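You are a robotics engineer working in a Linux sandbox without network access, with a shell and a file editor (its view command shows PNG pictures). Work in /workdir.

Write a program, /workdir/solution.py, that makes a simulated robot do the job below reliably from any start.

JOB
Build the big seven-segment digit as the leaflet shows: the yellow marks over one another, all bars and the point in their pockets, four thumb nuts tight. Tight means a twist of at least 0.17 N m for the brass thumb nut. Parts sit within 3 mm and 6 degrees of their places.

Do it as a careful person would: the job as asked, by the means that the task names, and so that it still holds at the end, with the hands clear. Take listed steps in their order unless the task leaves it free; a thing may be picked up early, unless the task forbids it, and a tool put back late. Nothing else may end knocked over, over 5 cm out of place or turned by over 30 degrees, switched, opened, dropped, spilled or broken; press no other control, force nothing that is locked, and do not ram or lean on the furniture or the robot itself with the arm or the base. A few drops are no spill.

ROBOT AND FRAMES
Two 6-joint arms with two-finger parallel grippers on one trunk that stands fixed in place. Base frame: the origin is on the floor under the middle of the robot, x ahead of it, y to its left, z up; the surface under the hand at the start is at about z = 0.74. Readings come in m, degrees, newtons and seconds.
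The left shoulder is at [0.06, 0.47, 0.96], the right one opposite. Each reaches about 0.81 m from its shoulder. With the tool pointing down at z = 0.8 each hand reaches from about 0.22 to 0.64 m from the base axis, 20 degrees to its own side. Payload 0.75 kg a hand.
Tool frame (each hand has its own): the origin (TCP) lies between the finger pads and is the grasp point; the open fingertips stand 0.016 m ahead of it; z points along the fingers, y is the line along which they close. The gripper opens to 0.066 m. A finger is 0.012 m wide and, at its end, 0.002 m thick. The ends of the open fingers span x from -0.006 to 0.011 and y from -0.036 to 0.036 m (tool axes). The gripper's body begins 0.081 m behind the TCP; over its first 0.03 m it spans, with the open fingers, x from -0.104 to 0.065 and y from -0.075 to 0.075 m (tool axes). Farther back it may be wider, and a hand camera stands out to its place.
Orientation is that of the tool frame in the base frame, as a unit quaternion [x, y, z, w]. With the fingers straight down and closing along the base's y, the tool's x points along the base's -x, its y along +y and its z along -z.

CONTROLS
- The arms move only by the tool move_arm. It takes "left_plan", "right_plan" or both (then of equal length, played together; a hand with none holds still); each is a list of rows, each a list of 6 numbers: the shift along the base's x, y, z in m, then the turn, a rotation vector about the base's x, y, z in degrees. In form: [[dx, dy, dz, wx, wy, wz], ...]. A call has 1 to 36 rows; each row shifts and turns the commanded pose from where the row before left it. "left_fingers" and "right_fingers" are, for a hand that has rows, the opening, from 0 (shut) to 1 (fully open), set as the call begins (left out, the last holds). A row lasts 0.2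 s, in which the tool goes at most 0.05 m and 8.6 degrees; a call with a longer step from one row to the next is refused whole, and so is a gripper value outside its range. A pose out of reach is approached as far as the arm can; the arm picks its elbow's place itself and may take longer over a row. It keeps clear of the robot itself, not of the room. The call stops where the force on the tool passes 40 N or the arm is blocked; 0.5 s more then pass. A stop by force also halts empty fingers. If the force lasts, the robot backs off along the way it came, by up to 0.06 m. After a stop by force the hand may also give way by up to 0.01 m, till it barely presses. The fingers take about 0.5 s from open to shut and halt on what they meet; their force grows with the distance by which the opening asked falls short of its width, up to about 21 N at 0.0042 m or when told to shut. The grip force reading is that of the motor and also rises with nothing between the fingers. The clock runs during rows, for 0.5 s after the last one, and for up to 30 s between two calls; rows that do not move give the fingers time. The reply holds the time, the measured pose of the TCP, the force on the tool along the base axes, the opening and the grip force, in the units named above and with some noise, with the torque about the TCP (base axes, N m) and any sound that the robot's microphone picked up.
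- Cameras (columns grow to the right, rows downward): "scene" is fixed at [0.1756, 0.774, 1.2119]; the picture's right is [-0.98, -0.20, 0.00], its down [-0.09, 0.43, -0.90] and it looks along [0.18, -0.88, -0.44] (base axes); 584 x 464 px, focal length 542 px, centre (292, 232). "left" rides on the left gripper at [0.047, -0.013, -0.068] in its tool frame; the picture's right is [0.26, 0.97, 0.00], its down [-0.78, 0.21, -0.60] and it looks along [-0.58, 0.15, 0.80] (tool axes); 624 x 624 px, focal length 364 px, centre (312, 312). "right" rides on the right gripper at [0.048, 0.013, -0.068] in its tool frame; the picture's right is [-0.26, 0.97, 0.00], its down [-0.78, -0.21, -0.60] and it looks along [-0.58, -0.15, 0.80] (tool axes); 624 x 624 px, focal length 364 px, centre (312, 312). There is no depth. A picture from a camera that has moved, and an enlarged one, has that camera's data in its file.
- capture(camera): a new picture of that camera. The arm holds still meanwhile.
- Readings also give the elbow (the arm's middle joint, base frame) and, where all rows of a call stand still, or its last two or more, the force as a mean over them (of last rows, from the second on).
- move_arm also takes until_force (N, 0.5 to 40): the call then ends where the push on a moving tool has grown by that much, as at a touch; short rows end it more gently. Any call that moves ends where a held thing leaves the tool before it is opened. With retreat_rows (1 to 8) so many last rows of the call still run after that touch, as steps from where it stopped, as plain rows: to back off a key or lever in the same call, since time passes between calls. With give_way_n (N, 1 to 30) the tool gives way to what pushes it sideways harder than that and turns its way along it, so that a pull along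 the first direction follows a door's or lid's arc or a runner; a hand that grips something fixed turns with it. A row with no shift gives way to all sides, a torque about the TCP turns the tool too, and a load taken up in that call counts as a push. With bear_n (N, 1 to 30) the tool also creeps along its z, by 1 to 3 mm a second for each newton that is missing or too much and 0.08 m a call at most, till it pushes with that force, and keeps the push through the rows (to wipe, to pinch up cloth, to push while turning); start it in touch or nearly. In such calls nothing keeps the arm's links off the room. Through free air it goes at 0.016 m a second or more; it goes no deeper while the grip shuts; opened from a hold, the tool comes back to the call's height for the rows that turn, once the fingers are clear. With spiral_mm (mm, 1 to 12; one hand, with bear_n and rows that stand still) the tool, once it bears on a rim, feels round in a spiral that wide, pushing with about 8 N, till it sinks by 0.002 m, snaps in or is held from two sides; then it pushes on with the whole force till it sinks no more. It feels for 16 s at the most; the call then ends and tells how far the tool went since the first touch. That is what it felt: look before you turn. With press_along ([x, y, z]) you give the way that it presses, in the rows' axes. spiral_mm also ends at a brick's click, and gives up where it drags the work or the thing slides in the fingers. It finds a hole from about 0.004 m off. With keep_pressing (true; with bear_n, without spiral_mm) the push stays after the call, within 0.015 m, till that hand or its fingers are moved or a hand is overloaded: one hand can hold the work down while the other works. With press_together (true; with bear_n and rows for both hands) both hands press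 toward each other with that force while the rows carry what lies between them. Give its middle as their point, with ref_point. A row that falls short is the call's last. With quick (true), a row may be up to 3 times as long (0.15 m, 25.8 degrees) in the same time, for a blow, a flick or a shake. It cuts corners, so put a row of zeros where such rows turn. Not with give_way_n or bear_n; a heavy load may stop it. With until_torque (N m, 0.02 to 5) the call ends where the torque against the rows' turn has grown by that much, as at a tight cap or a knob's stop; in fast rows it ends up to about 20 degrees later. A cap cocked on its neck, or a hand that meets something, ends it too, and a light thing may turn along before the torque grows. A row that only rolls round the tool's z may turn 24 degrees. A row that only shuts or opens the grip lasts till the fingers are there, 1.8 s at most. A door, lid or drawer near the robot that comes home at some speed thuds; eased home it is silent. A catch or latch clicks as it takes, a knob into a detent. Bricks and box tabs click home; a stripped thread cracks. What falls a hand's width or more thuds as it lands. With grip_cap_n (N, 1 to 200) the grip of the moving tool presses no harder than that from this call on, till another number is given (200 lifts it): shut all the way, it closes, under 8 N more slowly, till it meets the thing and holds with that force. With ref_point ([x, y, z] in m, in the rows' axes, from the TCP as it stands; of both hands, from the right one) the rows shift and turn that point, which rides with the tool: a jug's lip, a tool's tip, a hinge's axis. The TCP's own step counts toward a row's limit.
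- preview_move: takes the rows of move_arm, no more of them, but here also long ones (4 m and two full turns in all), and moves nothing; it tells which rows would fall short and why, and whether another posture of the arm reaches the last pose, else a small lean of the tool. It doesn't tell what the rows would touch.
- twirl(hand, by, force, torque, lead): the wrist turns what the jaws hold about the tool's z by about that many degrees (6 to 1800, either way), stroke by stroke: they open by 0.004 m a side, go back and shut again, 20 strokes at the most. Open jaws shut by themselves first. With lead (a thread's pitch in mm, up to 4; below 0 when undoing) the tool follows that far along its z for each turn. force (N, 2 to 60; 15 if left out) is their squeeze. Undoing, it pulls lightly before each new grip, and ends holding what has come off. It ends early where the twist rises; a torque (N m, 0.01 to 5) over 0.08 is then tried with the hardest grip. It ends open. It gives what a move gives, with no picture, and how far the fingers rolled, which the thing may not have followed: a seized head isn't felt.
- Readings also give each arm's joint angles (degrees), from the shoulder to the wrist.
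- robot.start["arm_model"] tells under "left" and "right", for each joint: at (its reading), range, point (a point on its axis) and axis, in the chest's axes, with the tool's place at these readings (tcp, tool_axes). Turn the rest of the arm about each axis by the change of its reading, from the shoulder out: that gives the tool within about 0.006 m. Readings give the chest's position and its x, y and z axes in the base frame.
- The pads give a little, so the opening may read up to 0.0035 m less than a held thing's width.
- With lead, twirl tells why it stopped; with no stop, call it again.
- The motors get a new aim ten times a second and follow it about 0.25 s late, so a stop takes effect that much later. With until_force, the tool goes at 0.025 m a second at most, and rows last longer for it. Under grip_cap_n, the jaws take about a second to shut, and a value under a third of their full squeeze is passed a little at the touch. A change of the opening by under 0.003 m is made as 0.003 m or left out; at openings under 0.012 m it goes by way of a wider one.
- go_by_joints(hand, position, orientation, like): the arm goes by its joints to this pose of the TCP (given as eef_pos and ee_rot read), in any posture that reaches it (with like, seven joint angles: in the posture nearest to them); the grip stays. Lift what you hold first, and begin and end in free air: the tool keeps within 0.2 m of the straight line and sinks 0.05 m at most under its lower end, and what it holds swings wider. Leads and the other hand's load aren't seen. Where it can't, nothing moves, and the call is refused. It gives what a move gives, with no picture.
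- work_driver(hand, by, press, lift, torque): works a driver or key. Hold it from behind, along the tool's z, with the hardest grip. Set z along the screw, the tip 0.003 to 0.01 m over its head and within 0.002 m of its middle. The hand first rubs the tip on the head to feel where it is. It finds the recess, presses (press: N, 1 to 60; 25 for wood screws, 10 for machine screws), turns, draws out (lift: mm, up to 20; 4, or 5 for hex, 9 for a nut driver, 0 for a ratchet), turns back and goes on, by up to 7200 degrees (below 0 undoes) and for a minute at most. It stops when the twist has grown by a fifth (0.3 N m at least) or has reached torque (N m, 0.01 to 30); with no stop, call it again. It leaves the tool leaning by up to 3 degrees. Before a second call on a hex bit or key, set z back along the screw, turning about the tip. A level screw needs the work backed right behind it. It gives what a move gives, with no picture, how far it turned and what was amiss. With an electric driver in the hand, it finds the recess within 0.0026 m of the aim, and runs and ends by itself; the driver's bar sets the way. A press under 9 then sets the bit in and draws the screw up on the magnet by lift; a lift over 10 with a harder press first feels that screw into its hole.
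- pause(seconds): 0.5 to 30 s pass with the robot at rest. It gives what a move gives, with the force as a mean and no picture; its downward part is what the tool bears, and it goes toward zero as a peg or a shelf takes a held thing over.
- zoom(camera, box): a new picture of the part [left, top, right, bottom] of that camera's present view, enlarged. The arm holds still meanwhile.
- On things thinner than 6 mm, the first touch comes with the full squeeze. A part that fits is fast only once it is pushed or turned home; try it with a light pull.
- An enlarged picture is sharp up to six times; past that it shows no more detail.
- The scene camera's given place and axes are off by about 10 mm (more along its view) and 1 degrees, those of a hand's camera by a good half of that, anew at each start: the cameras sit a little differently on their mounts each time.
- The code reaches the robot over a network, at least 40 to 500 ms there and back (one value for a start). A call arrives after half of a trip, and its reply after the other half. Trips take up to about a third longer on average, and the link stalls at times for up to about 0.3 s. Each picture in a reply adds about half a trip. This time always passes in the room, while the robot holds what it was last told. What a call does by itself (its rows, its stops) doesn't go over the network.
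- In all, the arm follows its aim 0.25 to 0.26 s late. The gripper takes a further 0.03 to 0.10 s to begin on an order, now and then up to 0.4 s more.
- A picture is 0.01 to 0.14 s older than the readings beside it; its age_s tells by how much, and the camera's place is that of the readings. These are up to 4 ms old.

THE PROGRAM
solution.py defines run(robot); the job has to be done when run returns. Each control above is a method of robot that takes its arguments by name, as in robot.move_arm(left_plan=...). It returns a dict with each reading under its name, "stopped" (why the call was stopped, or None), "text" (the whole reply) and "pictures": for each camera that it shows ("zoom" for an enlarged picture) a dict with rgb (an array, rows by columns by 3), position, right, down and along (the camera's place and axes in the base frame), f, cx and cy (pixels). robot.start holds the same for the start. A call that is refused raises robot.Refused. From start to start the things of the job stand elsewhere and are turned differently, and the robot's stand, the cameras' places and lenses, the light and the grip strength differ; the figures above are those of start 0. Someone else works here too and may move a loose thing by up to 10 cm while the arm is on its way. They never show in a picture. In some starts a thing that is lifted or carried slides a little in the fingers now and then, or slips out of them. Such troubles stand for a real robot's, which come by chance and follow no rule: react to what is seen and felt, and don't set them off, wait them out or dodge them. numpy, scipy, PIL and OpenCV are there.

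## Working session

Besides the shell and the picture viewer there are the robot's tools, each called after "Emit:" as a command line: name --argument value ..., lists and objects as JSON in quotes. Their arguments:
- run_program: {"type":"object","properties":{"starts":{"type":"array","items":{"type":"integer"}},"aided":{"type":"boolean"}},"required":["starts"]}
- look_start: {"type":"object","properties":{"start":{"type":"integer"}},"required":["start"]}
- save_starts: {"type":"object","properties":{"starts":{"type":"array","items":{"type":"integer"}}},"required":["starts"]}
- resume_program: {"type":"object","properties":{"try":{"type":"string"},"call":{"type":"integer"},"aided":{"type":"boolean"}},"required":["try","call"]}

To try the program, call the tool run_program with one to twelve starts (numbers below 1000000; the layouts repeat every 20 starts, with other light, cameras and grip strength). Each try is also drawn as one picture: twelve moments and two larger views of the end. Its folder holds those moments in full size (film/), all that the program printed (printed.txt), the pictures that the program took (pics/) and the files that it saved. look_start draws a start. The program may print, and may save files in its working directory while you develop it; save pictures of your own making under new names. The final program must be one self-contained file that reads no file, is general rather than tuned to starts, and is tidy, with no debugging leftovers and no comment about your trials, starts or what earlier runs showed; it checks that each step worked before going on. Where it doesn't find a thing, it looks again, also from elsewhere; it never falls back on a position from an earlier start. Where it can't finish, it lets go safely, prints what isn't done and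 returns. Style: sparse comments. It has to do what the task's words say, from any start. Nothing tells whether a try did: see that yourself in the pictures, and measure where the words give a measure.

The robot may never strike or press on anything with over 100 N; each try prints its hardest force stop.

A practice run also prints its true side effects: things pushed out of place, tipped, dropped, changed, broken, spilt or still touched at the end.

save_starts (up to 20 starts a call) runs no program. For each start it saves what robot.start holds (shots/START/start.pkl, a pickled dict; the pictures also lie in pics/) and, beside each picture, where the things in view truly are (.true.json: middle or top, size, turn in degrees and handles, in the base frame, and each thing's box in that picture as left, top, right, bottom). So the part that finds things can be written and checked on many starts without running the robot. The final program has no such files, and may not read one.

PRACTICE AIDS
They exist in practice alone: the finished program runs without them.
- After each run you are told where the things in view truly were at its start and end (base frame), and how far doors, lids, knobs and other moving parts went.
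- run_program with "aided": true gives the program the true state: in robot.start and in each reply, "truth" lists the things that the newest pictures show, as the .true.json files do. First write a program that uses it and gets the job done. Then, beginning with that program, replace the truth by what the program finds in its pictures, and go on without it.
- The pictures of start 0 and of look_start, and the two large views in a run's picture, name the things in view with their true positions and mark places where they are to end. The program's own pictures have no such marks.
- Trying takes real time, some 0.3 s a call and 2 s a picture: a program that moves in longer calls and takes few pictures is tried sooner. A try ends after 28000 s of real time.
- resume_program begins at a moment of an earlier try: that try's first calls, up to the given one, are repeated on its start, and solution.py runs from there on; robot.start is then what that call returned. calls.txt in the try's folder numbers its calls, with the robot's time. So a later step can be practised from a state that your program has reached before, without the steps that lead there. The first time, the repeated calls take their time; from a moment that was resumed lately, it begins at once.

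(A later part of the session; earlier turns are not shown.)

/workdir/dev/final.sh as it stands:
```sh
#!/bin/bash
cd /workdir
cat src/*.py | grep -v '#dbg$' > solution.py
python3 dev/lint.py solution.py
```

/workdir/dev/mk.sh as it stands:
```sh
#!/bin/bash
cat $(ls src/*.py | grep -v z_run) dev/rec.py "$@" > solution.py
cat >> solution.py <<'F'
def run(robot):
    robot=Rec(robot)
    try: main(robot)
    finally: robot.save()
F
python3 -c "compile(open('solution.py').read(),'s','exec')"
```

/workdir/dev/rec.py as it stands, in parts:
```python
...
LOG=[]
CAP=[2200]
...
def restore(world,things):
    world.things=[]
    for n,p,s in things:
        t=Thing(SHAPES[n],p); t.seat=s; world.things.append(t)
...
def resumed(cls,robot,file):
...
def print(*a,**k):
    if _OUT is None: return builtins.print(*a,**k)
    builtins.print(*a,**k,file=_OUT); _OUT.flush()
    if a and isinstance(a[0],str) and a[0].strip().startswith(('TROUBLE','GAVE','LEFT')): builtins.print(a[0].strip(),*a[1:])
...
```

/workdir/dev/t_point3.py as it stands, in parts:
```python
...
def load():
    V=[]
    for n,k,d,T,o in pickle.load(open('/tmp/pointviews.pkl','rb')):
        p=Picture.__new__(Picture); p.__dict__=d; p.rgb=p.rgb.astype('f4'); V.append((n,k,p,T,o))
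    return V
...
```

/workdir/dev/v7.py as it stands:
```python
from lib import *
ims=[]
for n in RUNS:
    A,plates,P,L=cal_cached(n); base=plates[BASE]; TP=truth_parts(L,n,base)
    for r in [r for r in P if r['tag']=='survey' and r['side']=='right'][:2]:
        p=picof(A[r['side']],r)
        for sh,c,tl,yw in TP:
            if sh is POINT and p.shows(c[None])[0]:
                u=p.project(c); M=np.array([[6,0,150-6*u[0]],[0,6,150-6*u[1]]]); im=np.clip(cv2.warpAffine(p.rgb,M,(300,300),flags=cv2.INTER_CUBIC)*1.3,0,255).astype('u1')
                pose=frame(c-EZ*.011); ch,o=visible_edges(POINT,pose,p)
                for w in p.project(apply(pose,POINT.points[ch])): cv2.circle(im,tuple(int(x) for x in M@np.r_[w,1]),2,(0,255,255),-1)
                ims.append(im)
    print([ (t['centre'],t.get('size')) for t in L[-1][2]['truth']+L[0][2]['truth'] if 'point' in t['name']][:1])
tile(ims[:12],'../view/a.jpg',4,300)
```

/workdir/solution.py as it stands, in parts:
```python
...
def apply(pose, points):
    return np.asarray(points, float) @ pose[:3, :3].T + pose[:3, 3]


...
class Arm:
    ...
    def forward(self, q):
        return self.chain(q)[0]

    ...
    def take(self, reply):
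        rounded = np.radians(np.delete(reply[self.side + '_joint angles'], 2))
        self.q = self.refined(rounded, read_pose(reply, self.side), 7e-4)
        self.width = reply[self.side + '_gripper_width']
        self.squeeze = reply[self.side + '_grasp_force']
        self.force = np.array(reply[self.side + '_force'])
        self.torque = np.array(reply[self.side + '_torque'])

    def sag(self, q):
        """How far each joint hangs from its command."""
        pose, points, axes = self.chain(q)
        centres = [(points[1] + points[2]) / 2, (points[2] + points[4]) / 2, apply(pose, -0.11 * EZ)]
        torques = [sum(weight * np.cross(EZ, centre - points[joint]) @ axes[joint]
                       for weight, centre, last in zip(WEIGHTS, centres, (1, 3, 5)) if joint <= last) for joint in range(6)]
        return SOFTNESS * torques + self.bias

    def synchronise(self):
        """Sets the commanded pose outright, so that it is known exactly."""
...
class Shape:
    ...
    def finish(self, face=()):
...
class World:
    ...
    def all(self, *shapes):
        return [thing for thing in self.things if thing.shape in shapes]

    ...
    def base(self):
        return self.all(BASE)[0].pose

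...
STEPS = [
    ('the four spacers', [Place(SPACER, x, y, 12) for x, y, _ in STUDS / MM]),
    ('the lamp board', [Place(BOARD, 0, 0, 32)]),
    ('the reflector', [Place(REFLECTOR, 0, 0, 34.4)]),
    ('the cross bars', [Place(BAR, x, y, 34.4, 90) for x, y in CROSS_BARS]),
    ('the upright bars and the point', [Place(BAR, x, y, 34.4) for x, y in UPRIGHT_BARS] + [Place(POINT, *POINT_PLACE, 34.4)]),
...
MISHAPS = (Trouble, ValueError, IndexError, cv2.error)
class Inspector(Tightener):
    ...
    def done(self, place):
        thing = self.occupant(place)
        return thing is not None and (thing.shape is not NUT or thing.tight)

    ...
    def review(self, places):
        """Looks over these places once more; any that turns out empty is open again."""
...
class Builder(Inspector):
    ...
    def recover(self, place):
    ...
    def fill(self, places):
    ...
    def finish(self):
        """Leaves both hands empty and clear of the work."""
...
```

```bash
cd /workdir && cat dev/t_755.py dev/lint.py
```

```text
from lib import *
D='/workdir/runs/042_start755/pics/'
def dat(n):
    f=glob.glob(D+f'{n:03d}_*.json')[0]; d=json.load(open(f)); d['rgb']=np.array(Image.open(f[:-4]+'png').convert('RGB')); return d
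st=pickle.load(open('/workdir/shots/755/start.pkl','rb')); W=World(); A={s:Hand(FakeRobot(st),s,W) for s in('left','right')}
def pic(a,n,w=.066):
    d=dat(n); q=a.solve(moved(camera_pose(d)@inv(a.nominal_mount),a.shift))+a.offset; a.q=q; return a.placed(d,q,w)
if not os.path.exists('/tmp/755.pkl'):
    plates={}
    for side,N in(('left',(9,13,16,19,23,26,28,31)),('right',(45,48,51,54,56,59,63,65))):
        a=A[side]; S=[]
        for n in N:
            p=pic(a,n)
            for sh,f in plates_in(p,PLATES).items(): S.append(Sighting(p,f)); plates.setdefault(sh,f.pose)
        calibrate(a,S,plates,side=='right',False)
        for reaches in(COARSE[1:],FINE):
            S=[Sighting(p,f) for p in [pic(a,n) for n in N] for sh,g in plates.items() for f in [Fit(sh,[p],g,(5,5,5,1.5,1.5,1.5),reaches)] if f.support>.6 and f.matches>70]
            m=calibrate(a,S,plates,side=='right',True)
        print(side,len(m),np.median(m))
    pickle.dump(({s:(a.offset,a.mount,a.shift) for s,a in A.items()},plates[BASE]),open('/tmp/755.pkl','wb'))
c,base=pickle.load(open('/tmp/755.pkl','rb'))
for s in c: A[s].offset,A[s].mount,A[s].shift=c[s]
for _,ps in [(0,[Place(BASE,0,0,0)])]+STEPS[:5]:
    for pl in ps:
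        if pl.shape is not POINT: t=Thing(pl.shape,base@pl.seat); t.seat=pl.seat; W.things.append(t)
job=Builder.__new__(Builder); job.world=W; job.hands=list(A.values()); job.setbacks=0; a=A['right']
if __name__=='__main__':
    def fitg(p,G,oth):
        tool=p.tool
        def att(slide,swing):
            pivot=tool@frame(FINGERTIP-EZ*3*MM); return Fit(POINT,[p],moved(pivot@frame(rotation=turn(EY,swing))@inv(pivot)@tool@G,-EZ*slide*MM),(1,.5,1,1,1.2,1),FINE,oth,tool[:3,:3])
        f=att(0,0); print('   first s%.2f n%.0f'%(f.support,f.matches),E6(gap(inv(tool)@f.pose,G)))
        for doubtful,swings in((.75,(-12,-6,0,6,12)),(.6,(-40,-30,-20,20,30,40))):
            if f.support<doubtful:
                o=max((att(s,w) for s in(-4,0,3,6) for w in swings),key=lambda f:f.support); print('   other s%.2f n%.0f'%(o.support,o.matches),E6(gap(inv(tool)@o.pose,G)))
                f=o if o.support>max(f.support+.15,.6) else f
        print('   at',E6(gap(f.pose,W.base@STEPS[4][1][-1].seat))); return inv(tool)@f.pose
    p=pic(a,949,.0124); job.check_base(p); print()
    G=inv(p.tool)@moved(W.base@STEPS[4][1][-1].seat,EZ*(p.tool[2,3]-pic(a,962,.0124).tool[2,3])); G[:3,3]=np.array([2,0,13.5])*MM-G[:3,:3]@(EZ*16.5*MM)
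    for n in(949,962,965,978):
        print(n); G=fitg(pic(a,n,.0124),G,W.solids())
import ast,sys,builtins,collections,re
src=open(sys.argv[1]).read(); T=ast.parse(src); compile(src,'s','exec')
load=collections.Counter(); attr=collections.Counter(); store=set(); astore=set()
for n in ast.walk(T):
    if isinstance(n,ast.Name): (load.update([n.id]) if isinstance(n.ctx,ast.Load) else store.add(n.id))
    if isinstance(n,ast.Attribute): (attr.update([n.attr]) if isinstance(n.ctx,ast.Load) else astore.add(n.attr))
    if isinstance(n,(ast.FunctionDef,ast.ClassDef)): store.add(n.name)
    if isinstance(n,ast.arg): store.add(n.arg)
    if isinstance(n,ast.alias): store.add(n.asname or n.name)
    if isinstance(n,ast.ExceptHandler) and n.name: store.add(n.name)
print('undefined',[k for k in load if k not in store and not hasattr(builtins,k)])
print('unused',[k for k in store if not load[k] and not attr[k] and not k.startswith('_')])
print('unused attrs',[k for k in astore if not attr[k]])
for f in ast.walk(T):
    if isinstance(f,ast.FunctionDef):
        l={n.id for n in ast.walk(f) if isinstance(n,ast.Name) and isinstance(n.ctx,ast.Load)}
        s={n.id for n in ast.walk(f) if isinstance(n,ast.Name) and isinstance(n.ctx,ast.Store)}|{a.arg for a in f.args.args}
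        u=[k for k in s-l if k not in('_','self')]
        if u: print('unused local',f.name,u)
print('lines',src.count('\n'),'long',[(i+1,len(l)) for i,l in enumerate(src.split('\n')) if len(l)>135])
print('prints',len(re.findall(r'print\(',src)),'dbg',re.findall(r'LOG|note\(|E6|checkpoint|truth|open\(',src))
print('blank runs',[src[:m.start()].count('\n') for m in re.finditer(r'\n\n\n\n',src)],[src[:m.start()].count('\n') for m in re.finditer(r'[^\n]\n\n?(class|def) ',src) if not src[:m.start()+1].split('\n')[-1].startswith('@')])
```

```bash
cd /workdir && cmp solution.py solution_v6.py && echo "solution.py == v6" ; ls runs | tail -8; cat src/*.py | grep -v '#dbg$' > /tmp/v7.py; python3 dev/lint.py /tmp/v7.py; sed -n 955,1000p runs/042_start755/calls.txt | cut -c1-120 | tr '\n' ';'; tail -2 runs/042_start755/calls.txt
```

```text
solution.py == v6
042_start755
042_start756
042_start757
042_start758
042_start759
043_start506
043_start612
043_start744
undefined []
unused []
unused attrs []
lines 2122 long []
prints 3 dbg []
blank runs [] []
955 1626.0 s capture;956 1630.8 s move_arm;957 1631.0 s zoom;958 1635.8 s move_arm;959 1636.0 s zoom;960 1637.2 s move_arm;961 1638.4 s move_arm;962 1639.6 s move_arm;963 1640.7 s move_arm;964 1641.8 s move_arm;965 1643.2 s move_arm;966 1644.3 s move_arm;967 1645.4 s move_arm;968 1646.5 s move_arm;969 1648.9 s move_arm;970 1650.0 s move_arm;971 1655.0 s move_arm;972 1655.2 s capture;973 1658.2 s move_arm;974 1658.4 s capture;975 1662.5 s move_arm;976 1662.8 s capture;977 1667.8 s move_arm;978 1668.0 s zoom;979 1672.3 s move_arm;980 1672.5 s zoom;981 1673.8 s move_arm;982 1675.1 s move_arm;983 1676.2 s move_arm;984 1677.3 s move_arm;985 1678.5 s move_arm;986 1679.8 s move_arm;987 1680.9 s move_arm;988 1683.2 s move_arm;989 1684.3 s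 move_arm;990 1689.3 s move_arm;991 1689.5 s capture;992 1692.5 s move_arm;993 1692.8 s capture;994 1695.3 s move_arm;995 1695.5 s zoom;996 1700.7 s move_arm;997 1700.9 s zoom;998 1702.4 s move_arm;999 1703.5 s move_arm;1000 1704.7 s move_arm;1193 2057.2 s move_arm
1194 2063.1 s move_arm
```

```bash
cd /workdir && cat > dev/x44.py <<'E'
def main(robot):
    old=robot.start
    job=resumed(Builder,robot,'/workdir/dev/s755.ck')
    for h in job.hands:
        h.take(old); h.command=h.q-h.sag(h.q); h.aim=h.forward(h.command); h.held=None; h.shut=False
        h.synchronise()
    place=STEPS[4][1][-1]
    job.busy_at=apply(job.world.base,place.seat[:3,3])
    CAP[0]=500
    try:
        job.setbacks=1
        with contextlib.suppress(*MISHAPS): job.recover(place)
        job.fill(STEPS[4][1])
        job.review([p for _,ps in STEPS[3:5] for p in ps])
    except (Trouble,Capped) as e: print('GAVE UP',repr(e))
    job.finish()
    print('\nLEFT',[n for n,ps in STEPS if not all(job.done(p) for p in ps)],len(LOG),'calls')
E
bash dev/mk.sh dev/x44.py && tail -5 solution.py
```

```text
    print('\nLEFT',[n for n,ps in STEPS if not all(job.done(p) for p in ps)],len(LOG),'calls')
def run(robot):
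    robot=Rec(robot)
    try: main(robot)
    finally: robot.save()
```

Emit:
resume_program --try "042_start755" --call 921 --aided true

```text
start 755: the program crashed; ended at 1566 s after 0 calls; force stops 0; side effects: none; picture: runs/045_start755/film.png
truly, at the start (base frame, m): green lamp board middle [0.485, 0.075, 0.765], turned -90.0 degrees; black reflector middle [0.453, -0.225, 0.759], turned 85.0 degrees; red decimal point middle [0.57, -0.421, 0.76], turned -55.0 degrees; red segment bar middle [0.395, -0.345, 0.76], turned -90.0 degrees; red segment bar middle [0.395, -0.42, 0.76], turned -90.0 degrees; red segment bar middle [0.447, -0.345, 0.76], turned -90.0 degrees; red segment bar middle [0.447, -0.42, 0.76], turned -90.0 degrees; red segment bar middle [0.48, -0.346, 0.76], turned -78.0 degrees; red segment bar middle [0.499, -0.42, 0.76], turned -90.0 degrees; red segment bar middle [0.551, -0.345, 0.76], turned -90.0 degrees; white spacer middle [0.542, 0.31, 0.75], turned 2.0 degrees; white spacer middle [0.42, 0.16, 0.759], turned 118.0 degrees; white spacer middle [0.492, 0.321, 0.75], turned 52.0 degrees; white spacer middle [0.583, 0.162, 0.759], turned 20.0 degrees; brass thumb nut middle [0.39, 0.265, 0.756], turned -127.0 degrees; brass thumb nut middle [0.468, 0.224, 0.756], turned -68.0 degrees
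truly, at the end (base frame, m): green lamp board middle [0.485, -0.08, 0.789], turned -90.0 degrees; black reflector middle [0.485, -0.08, 0.793], turned -90.0 degrees; red decimal point middle [0.424, -0.12, 0.8], turned 174.0 degrees; red segment bar middle [0.513, -0.052, 0.794], turned 0.0 degrees; red segment bar middle [0.457, -0.109, 0.794], turned 180.0 degrees; red segment bar middle [0.429, -0.08, 0.794], turned -90.0 degrees; red segment bar middle [0.457, -0.052, 0.794], turned -180.0 degrees; red segment bar middle [0.485, -0.08, 0.794], turned -90.0 degrees; red segment bar middle [0.513, -0.108, 0.794], turned -180.0 degrees; red segment bar middle [0.541, -0.08, 0.794], turned 90.0 degrees; white spacer middle [0.394, -0.127, 0.771], turned -9.0 degrees; white spacer middle [0.577, -0.128, 0.771], turned -139.0 degrees; white spacer middle [0.393, -0.032, 0.771], turned -69.0 degrees; white spacer middle [0.578, -0.031, 0.771], turned -38.0 degrees; brass thumb nut middle [0.39, 0.265, 0.756], turned -126.0 degrees; brass thumb nut middle [0.468, 0.224, 0.756], turned -68.0 degrees
line 74, in <module>
  File "solution.py", line 2224, in run
    try: main(robot)
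         ~~~~^^^^^^^
  File "solution.py", line 2207, in main
    job=resumed(Builder,robot,'/workdir/dev/s755.ck')
  File "solution.py", line 2187, in resumed
    robot.start=s; job=cls(robot); restore(job.world,st['things'])
                       ~~~^^^^^^^
  File "solution.py", line 2011, in __init__
    super().__init__(robot)
    ~~~~~~~~~~~~~~~~^^^^^^^
  File "solution.py", line 1445, in __init__
    self.hands = [Hand(robot, side, self.world) for side in ('left', 'right')]
                  ~~~~^^^^^^^^^^^^^^^^^^^^^^^^^
  File "solution.py", line 1026, in __init__
    self.balance(self.placed(self.lens).finger_colour(), FINGER_TINT, 0.8)
                 ~~~~~~~~~~~~~~~~~~~~~~~~~~~~~~~~~~~~^^
  File "solution.py", line 677, in finger_colour
    return colours[colours.mean(1) <= np.percentile(colours.mean(1), 70)].mean(0)
                                      ~~~~~~~~~~~~~^^^^^^^^^^^^^^^^^^^^^
    return _quantile_unchecked(
        a, q, axis, out, overwrite_input, method, keepdims, weights)
    return _ureduce(a,
                    func=_quantile_ureduce_func,
    ...<5 lines>...
                    overwrite_input=overwrite_input,
                    method=method)
    r = func(a, **kwargs)
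    result = _quantile(arr,
                       quantiles=q,
    ...<2 lines>...
                       out=out,
                       weights=wgt)
    slices_having_nans = np.isnan(arr[-1, ...])
                                  ~~~^^^^^^^^^
IndexError: index -1 is out of bounds for axis 0 with size 0
```

```bash
cd /workdir && cat > dev/x44.py <<'E'
def main(robot):
    old=robot.start
    robot.start=pickle.load(open('/workdir/shots/755/start.pkl','rb'))
    job=resumed2(Builder,robot,'/workdir/dev/s755.ck')
    for h in job.hands:
        h.take(old); h.command=h.q-h.sag(h.q); h.aim=h.forward(h.command); h.held=None; h.shut=False
        h.synchronise()
    place=STEPS[4][1][-1]
    job.busy_at=apply(job.world.base,place.seat[:3,3])
    CAP[0]=500
    try:
        job.setbacks=1
        with contextlib.suppress(*MISHAPS): job.recover(place)
        job.fill(STEPS[4][1])
        job.review([p for _,ps in STEPS[3:5] for p in ps])
    except (Trouble,Capped) as e: print('GAVE UP',repr(e))
    job.finish()
    print('\nLEFT',[n for n,ps in STEPS if not all(job.done(p) for p in ps)],len(LOG),'calls')
def resumed2(cls,robot,file):
    st=pickle.load(open(file,'rb')); job=cls(robot); restore(job.world,st['things'])
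    for h,d in zip(job.hands,st['hands']):
        h.offset,h.mount,h.shift,h.calibrated=d['offset'],d['mount'],d['shift'],True
    job.hands[0].parked=True
    return job
E
bash dev/mk.sh dev/x44.py && mkdir -p /tmp/h44 && cd /tmp/h44 && python3 - <<'E'
import runpy,pickle
g=runpy.run_path('/workdir/solution.py')
class R:
    class Refused(Exception): pass
    start=pickle.load(open('/workdir/shots/755/start.pkl','rb'))
job=g['resumed2'](g['Builder'],R(),'/workdir/dev/s755.ck')
print([(t.shape.name,t.seat is not None) for t in job.world.things]); print([h.gains for h in job.hands], job.world.base.round(3))
E
```

```text
[('base', True), ('spacer', True), ('spacer', True), ('spacer', True), ('spacer', True), ('lamp board', True), ('reflector', True), ('bar', True), ('bar', True), ('bar', True), ('bar', True), ('bar', True), ('bar', True), ('bar', True)]
[array([0.99, 1.  , 0.98]), array([0.97, 1.  , 1.02])] [[ 1.    0.01  0.    0.49]
 [-0.01  1.   -0.   -0.09]
 [-0.    0.    1.    0.75]
 [ 0.    0.    0.    1.  ]]
```

Emit:
resume_program --try "042_start755" --call 921 --aided true

```text
start 755: the program ran to its end; ended at 1712 s after 79 calls; force stops 0; side effects: none; picture: runs/046_start755/film.png
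truly, at the start (base frame, m): green lamp board middle [0.485, 0.075, 0.765], turned -90.0 degrees; black reflector middle [0.453, -0.225, 0.759], turned 85.0 degrees; red decimal point middle [0.57, -0.421, 0.76], turned -55.0 degrees; red segment bar middle [0.395, -0.345, 0.76], turned -90.0 degrees; red segment bar middle [0.395, -0.42, 0.76], turned -90.0 degrees; red segment bar middle [0.447, -0.345, 0.76], turned -90.0 degrees; red segment bar middle [0.447, -0.42, 0.76], turned -90.0 degrees; red segment bar middle [0.48, -0.346, 0.76], turned -78.0 degrees; red segment bar middle [0.499, -0.42, 0.76], turned -90.0 degrees; red segment bar middle [0.551, -0.345, 0.76], turned -90.0 degrees; white spacer middle [0.542, 0.31, 0.75], turned 2.0 degrees; white spacer middle [0.42, 0.16, 0.759], turned 118.0 degrees; white spacer middle [0.492, 0.321, 0.75], turned 52.0 degrees; white spacer middle [0.583, 0.162, 0.759], turned 20.0 degrees; brass thumb nut middle [0.39, 0.265, 0.756], turned -127.0 degrees; brass thumb nut middle [0.468, 0.224, 0.756], turned -68.0 degrees
truly, at the end (base frame, m): green lamp board middle [0.485, -0.08, 0.789], turned -90.0 degrees; black reflector middle [0.485, -0.08, 0.793], turned -90.0 degrees; red decimal point middle [0.429, -0.128, 0.794], turned -136.0 degrees; red segment bar middle [0.513, -0.052, 0.794], turned 0.0 degrees; red segment bar middle [0.457, -0.108, 0.794], turned 180.0 degrees; red segment bar middle [0.457, -0.052, 0.794], turned 180.0 degrees; red segment bar middle [0.513, -0.108, 0.794], turned 180.0 degrees; red segment bar middle [0.541, -0.08, 0.794], turned 90.0 degrees; white spacer middle [0.394, -0.127, 0.771], turned -9.0 degrees; white spacer middle [0.393, -0.032, 0.771], turned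 -69.0 degrees; white spacer middle [0.578, -0.031, 0.771], turned -38.0 degrees; brass thumb nut middle [0.39, 0.265, 0.756], turned -126.0 degrees; brass thumb nut middle [0.468, 0.224, 0.756], turned -68.0 degrees; brass thumb nut middle [0.52, 0.178, 0.756], turned -91.0 degrees; brass thumb nut middle [0.56, 0.251, 0.756], turned -35.0 degrees
LEFT ['the four tight nuts'] 80 calls
```

```bash
cd /workdir && cat runs/046_start755/out.txt | cut -c1-600
```

```text
base s0.82 n248 [0.0 -0.0 0.2 0.0 -0.0 -0.0] base s0.87 n207 [-0.4 0.4 -0.1 0.1 0.2 0.1] sits s0.00 n0 [-1.9 1.1 -12.7 -4.2 2.4 -0.1] base s0.80 n154 [-0.5 -0.1 0.1 -0.0 -0.1 0.0] sits s0.41 n25 [-0.0 2.4 0.5 -0.8 -6.6 0.0] 
point [-56.0, -48.0] c17 right relay 16.3 tilt 92 6,8 pick s0.80 [-0.0 -0.3 0.2 0.4 0.1 0.1] err [0.6 0.4 0.3 0.8 -0.4 -0.0] w9.0/20
  grip s0.90 n43 [-0.2 -0.0 2.1 0.2 -0.8 -1.4] in [0.0 0.1 -0.9 0.0 0.0 0.1]  grip s0.89 n42 [0.1 -0.0 -0.2 0.0 0.5 -0.1] off [-0.1 0.2 -1.3 0.4 0.3 -0.0] 
point [-56.0, -48.0] c44 right final 6.5 tilt 94 41,53 pick s0.84 [-0.4 -0.2 -0.4 -1.4 -0.7 -0.1] err [-0.4 0.1 -0.7 0.1 0.3 0.8] w12.6/20
  grip s0.59 n21 [-0.8 0.1 0.1 -0.1 -0.9 0.1] base s0.77 n112 [1.2 1.0 0.8 0.0 -0.1 -0.1] |in [-0.4 -0.6 -2.2 -0.6 -0.1 0.6]  grip s0.68 n11 [0.9 0.0 0.2 -0.0 -0.3 0.0] off [-0.3 -0.3 -1.3 -0.9 -0.1 0.6] sits s0.84 n39 [-0.2 -0.0 0.5 -1.5 0.6 -0.1] base s0.83 n245 [-0.1 -0.1 -0.7 -0.1 0.1 -0.2] sits s0.94 n81 [-0.1 -0.2 0.6 0.1 0.9 0.1] sits s0.88 n77 [0.2 0.1 0.2 0.7 0.8 0.4] sits s0.88 n61 [0.8 0.3 -0.6 1.3 -1.8 -0.2] sits s0.93 n80 [0.4 -0.4 0.4 -0.8 -0.6 -0.1] sits s0.84 n67 [0.2 0.1 0.1 0.9 0.5 -0.2] sits s0.88 n83 [0.1 -0.4 0.0 -0.6 0.3 0.1] sits s0.82 n48 [0.2 -0.2 -1.4 0.5 0.8 -0.0] si
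LEFT ['the four tight nuts'] 80 calls
```

View /workdir/runs/046_start755/film.png

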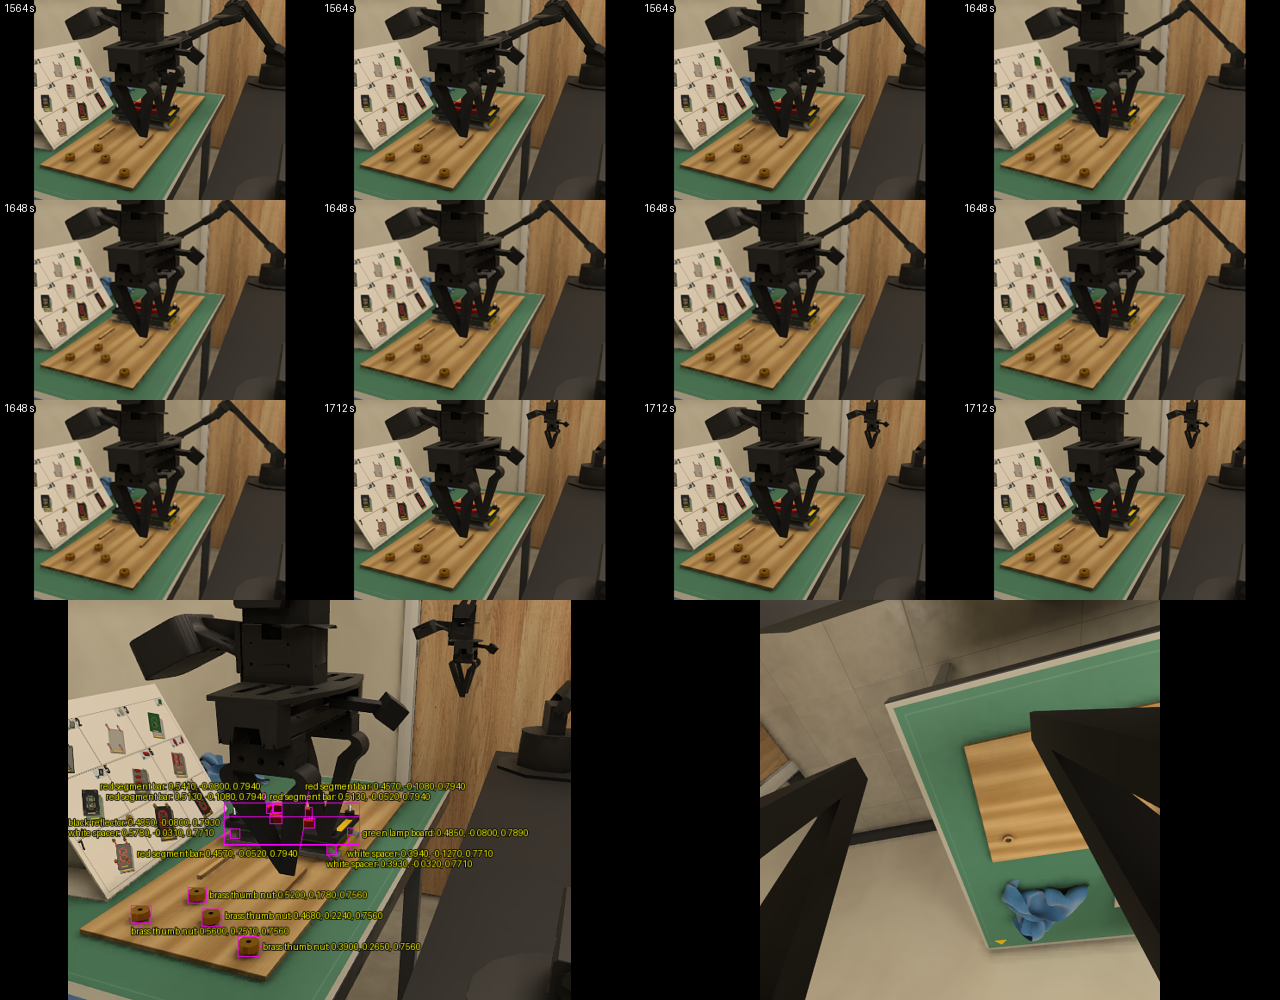

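```bash
cd /workdir && bash dev/final.sh && cp solution.py solution_v7.py && rm -rf src_v7 && cp -r src src_v7; grep -n '#' solution.py | head -20; ls runs | sed 's/.*start//' | sort -n | uniq | tr '\n' ' '
```

```text
undefined []
unused []
unused attrs []
lines 2122 long []
prints 3 dbg []
blank runs [] []
1178:# Per shape: the point between the pads, the headings along which they close, the width, and a surcharge.
1599:# Per shape: the rims that it may meet, as heights over its seat, and how far apart it tries them.
1721:            hand.grip = in_the_open  # A half hidden part is easily misjudged; it is measured again once it is lifted.
1888:# The leaflet's steps; within a step the far places come first, while there is most room for a leaning hand.
0 1 2 3 7 9 10 11 21 29 41 42 63 84 110 135 200 202 203 204 210 215 301 302 303 304 305 307 308 310 312 315 317 319 503 504 506 507 509 511 512 513 514 516 517 518 600 601 602 603 604 605 606 607 608 609 610 611 612 613 614 615 616 617 618 619 623 624 626 630 703 710 712 715 716 717 719 720 726 728 730 731 733 735 737 738 743 744 746 750 752 753 754 755 756 757 758 759 
```

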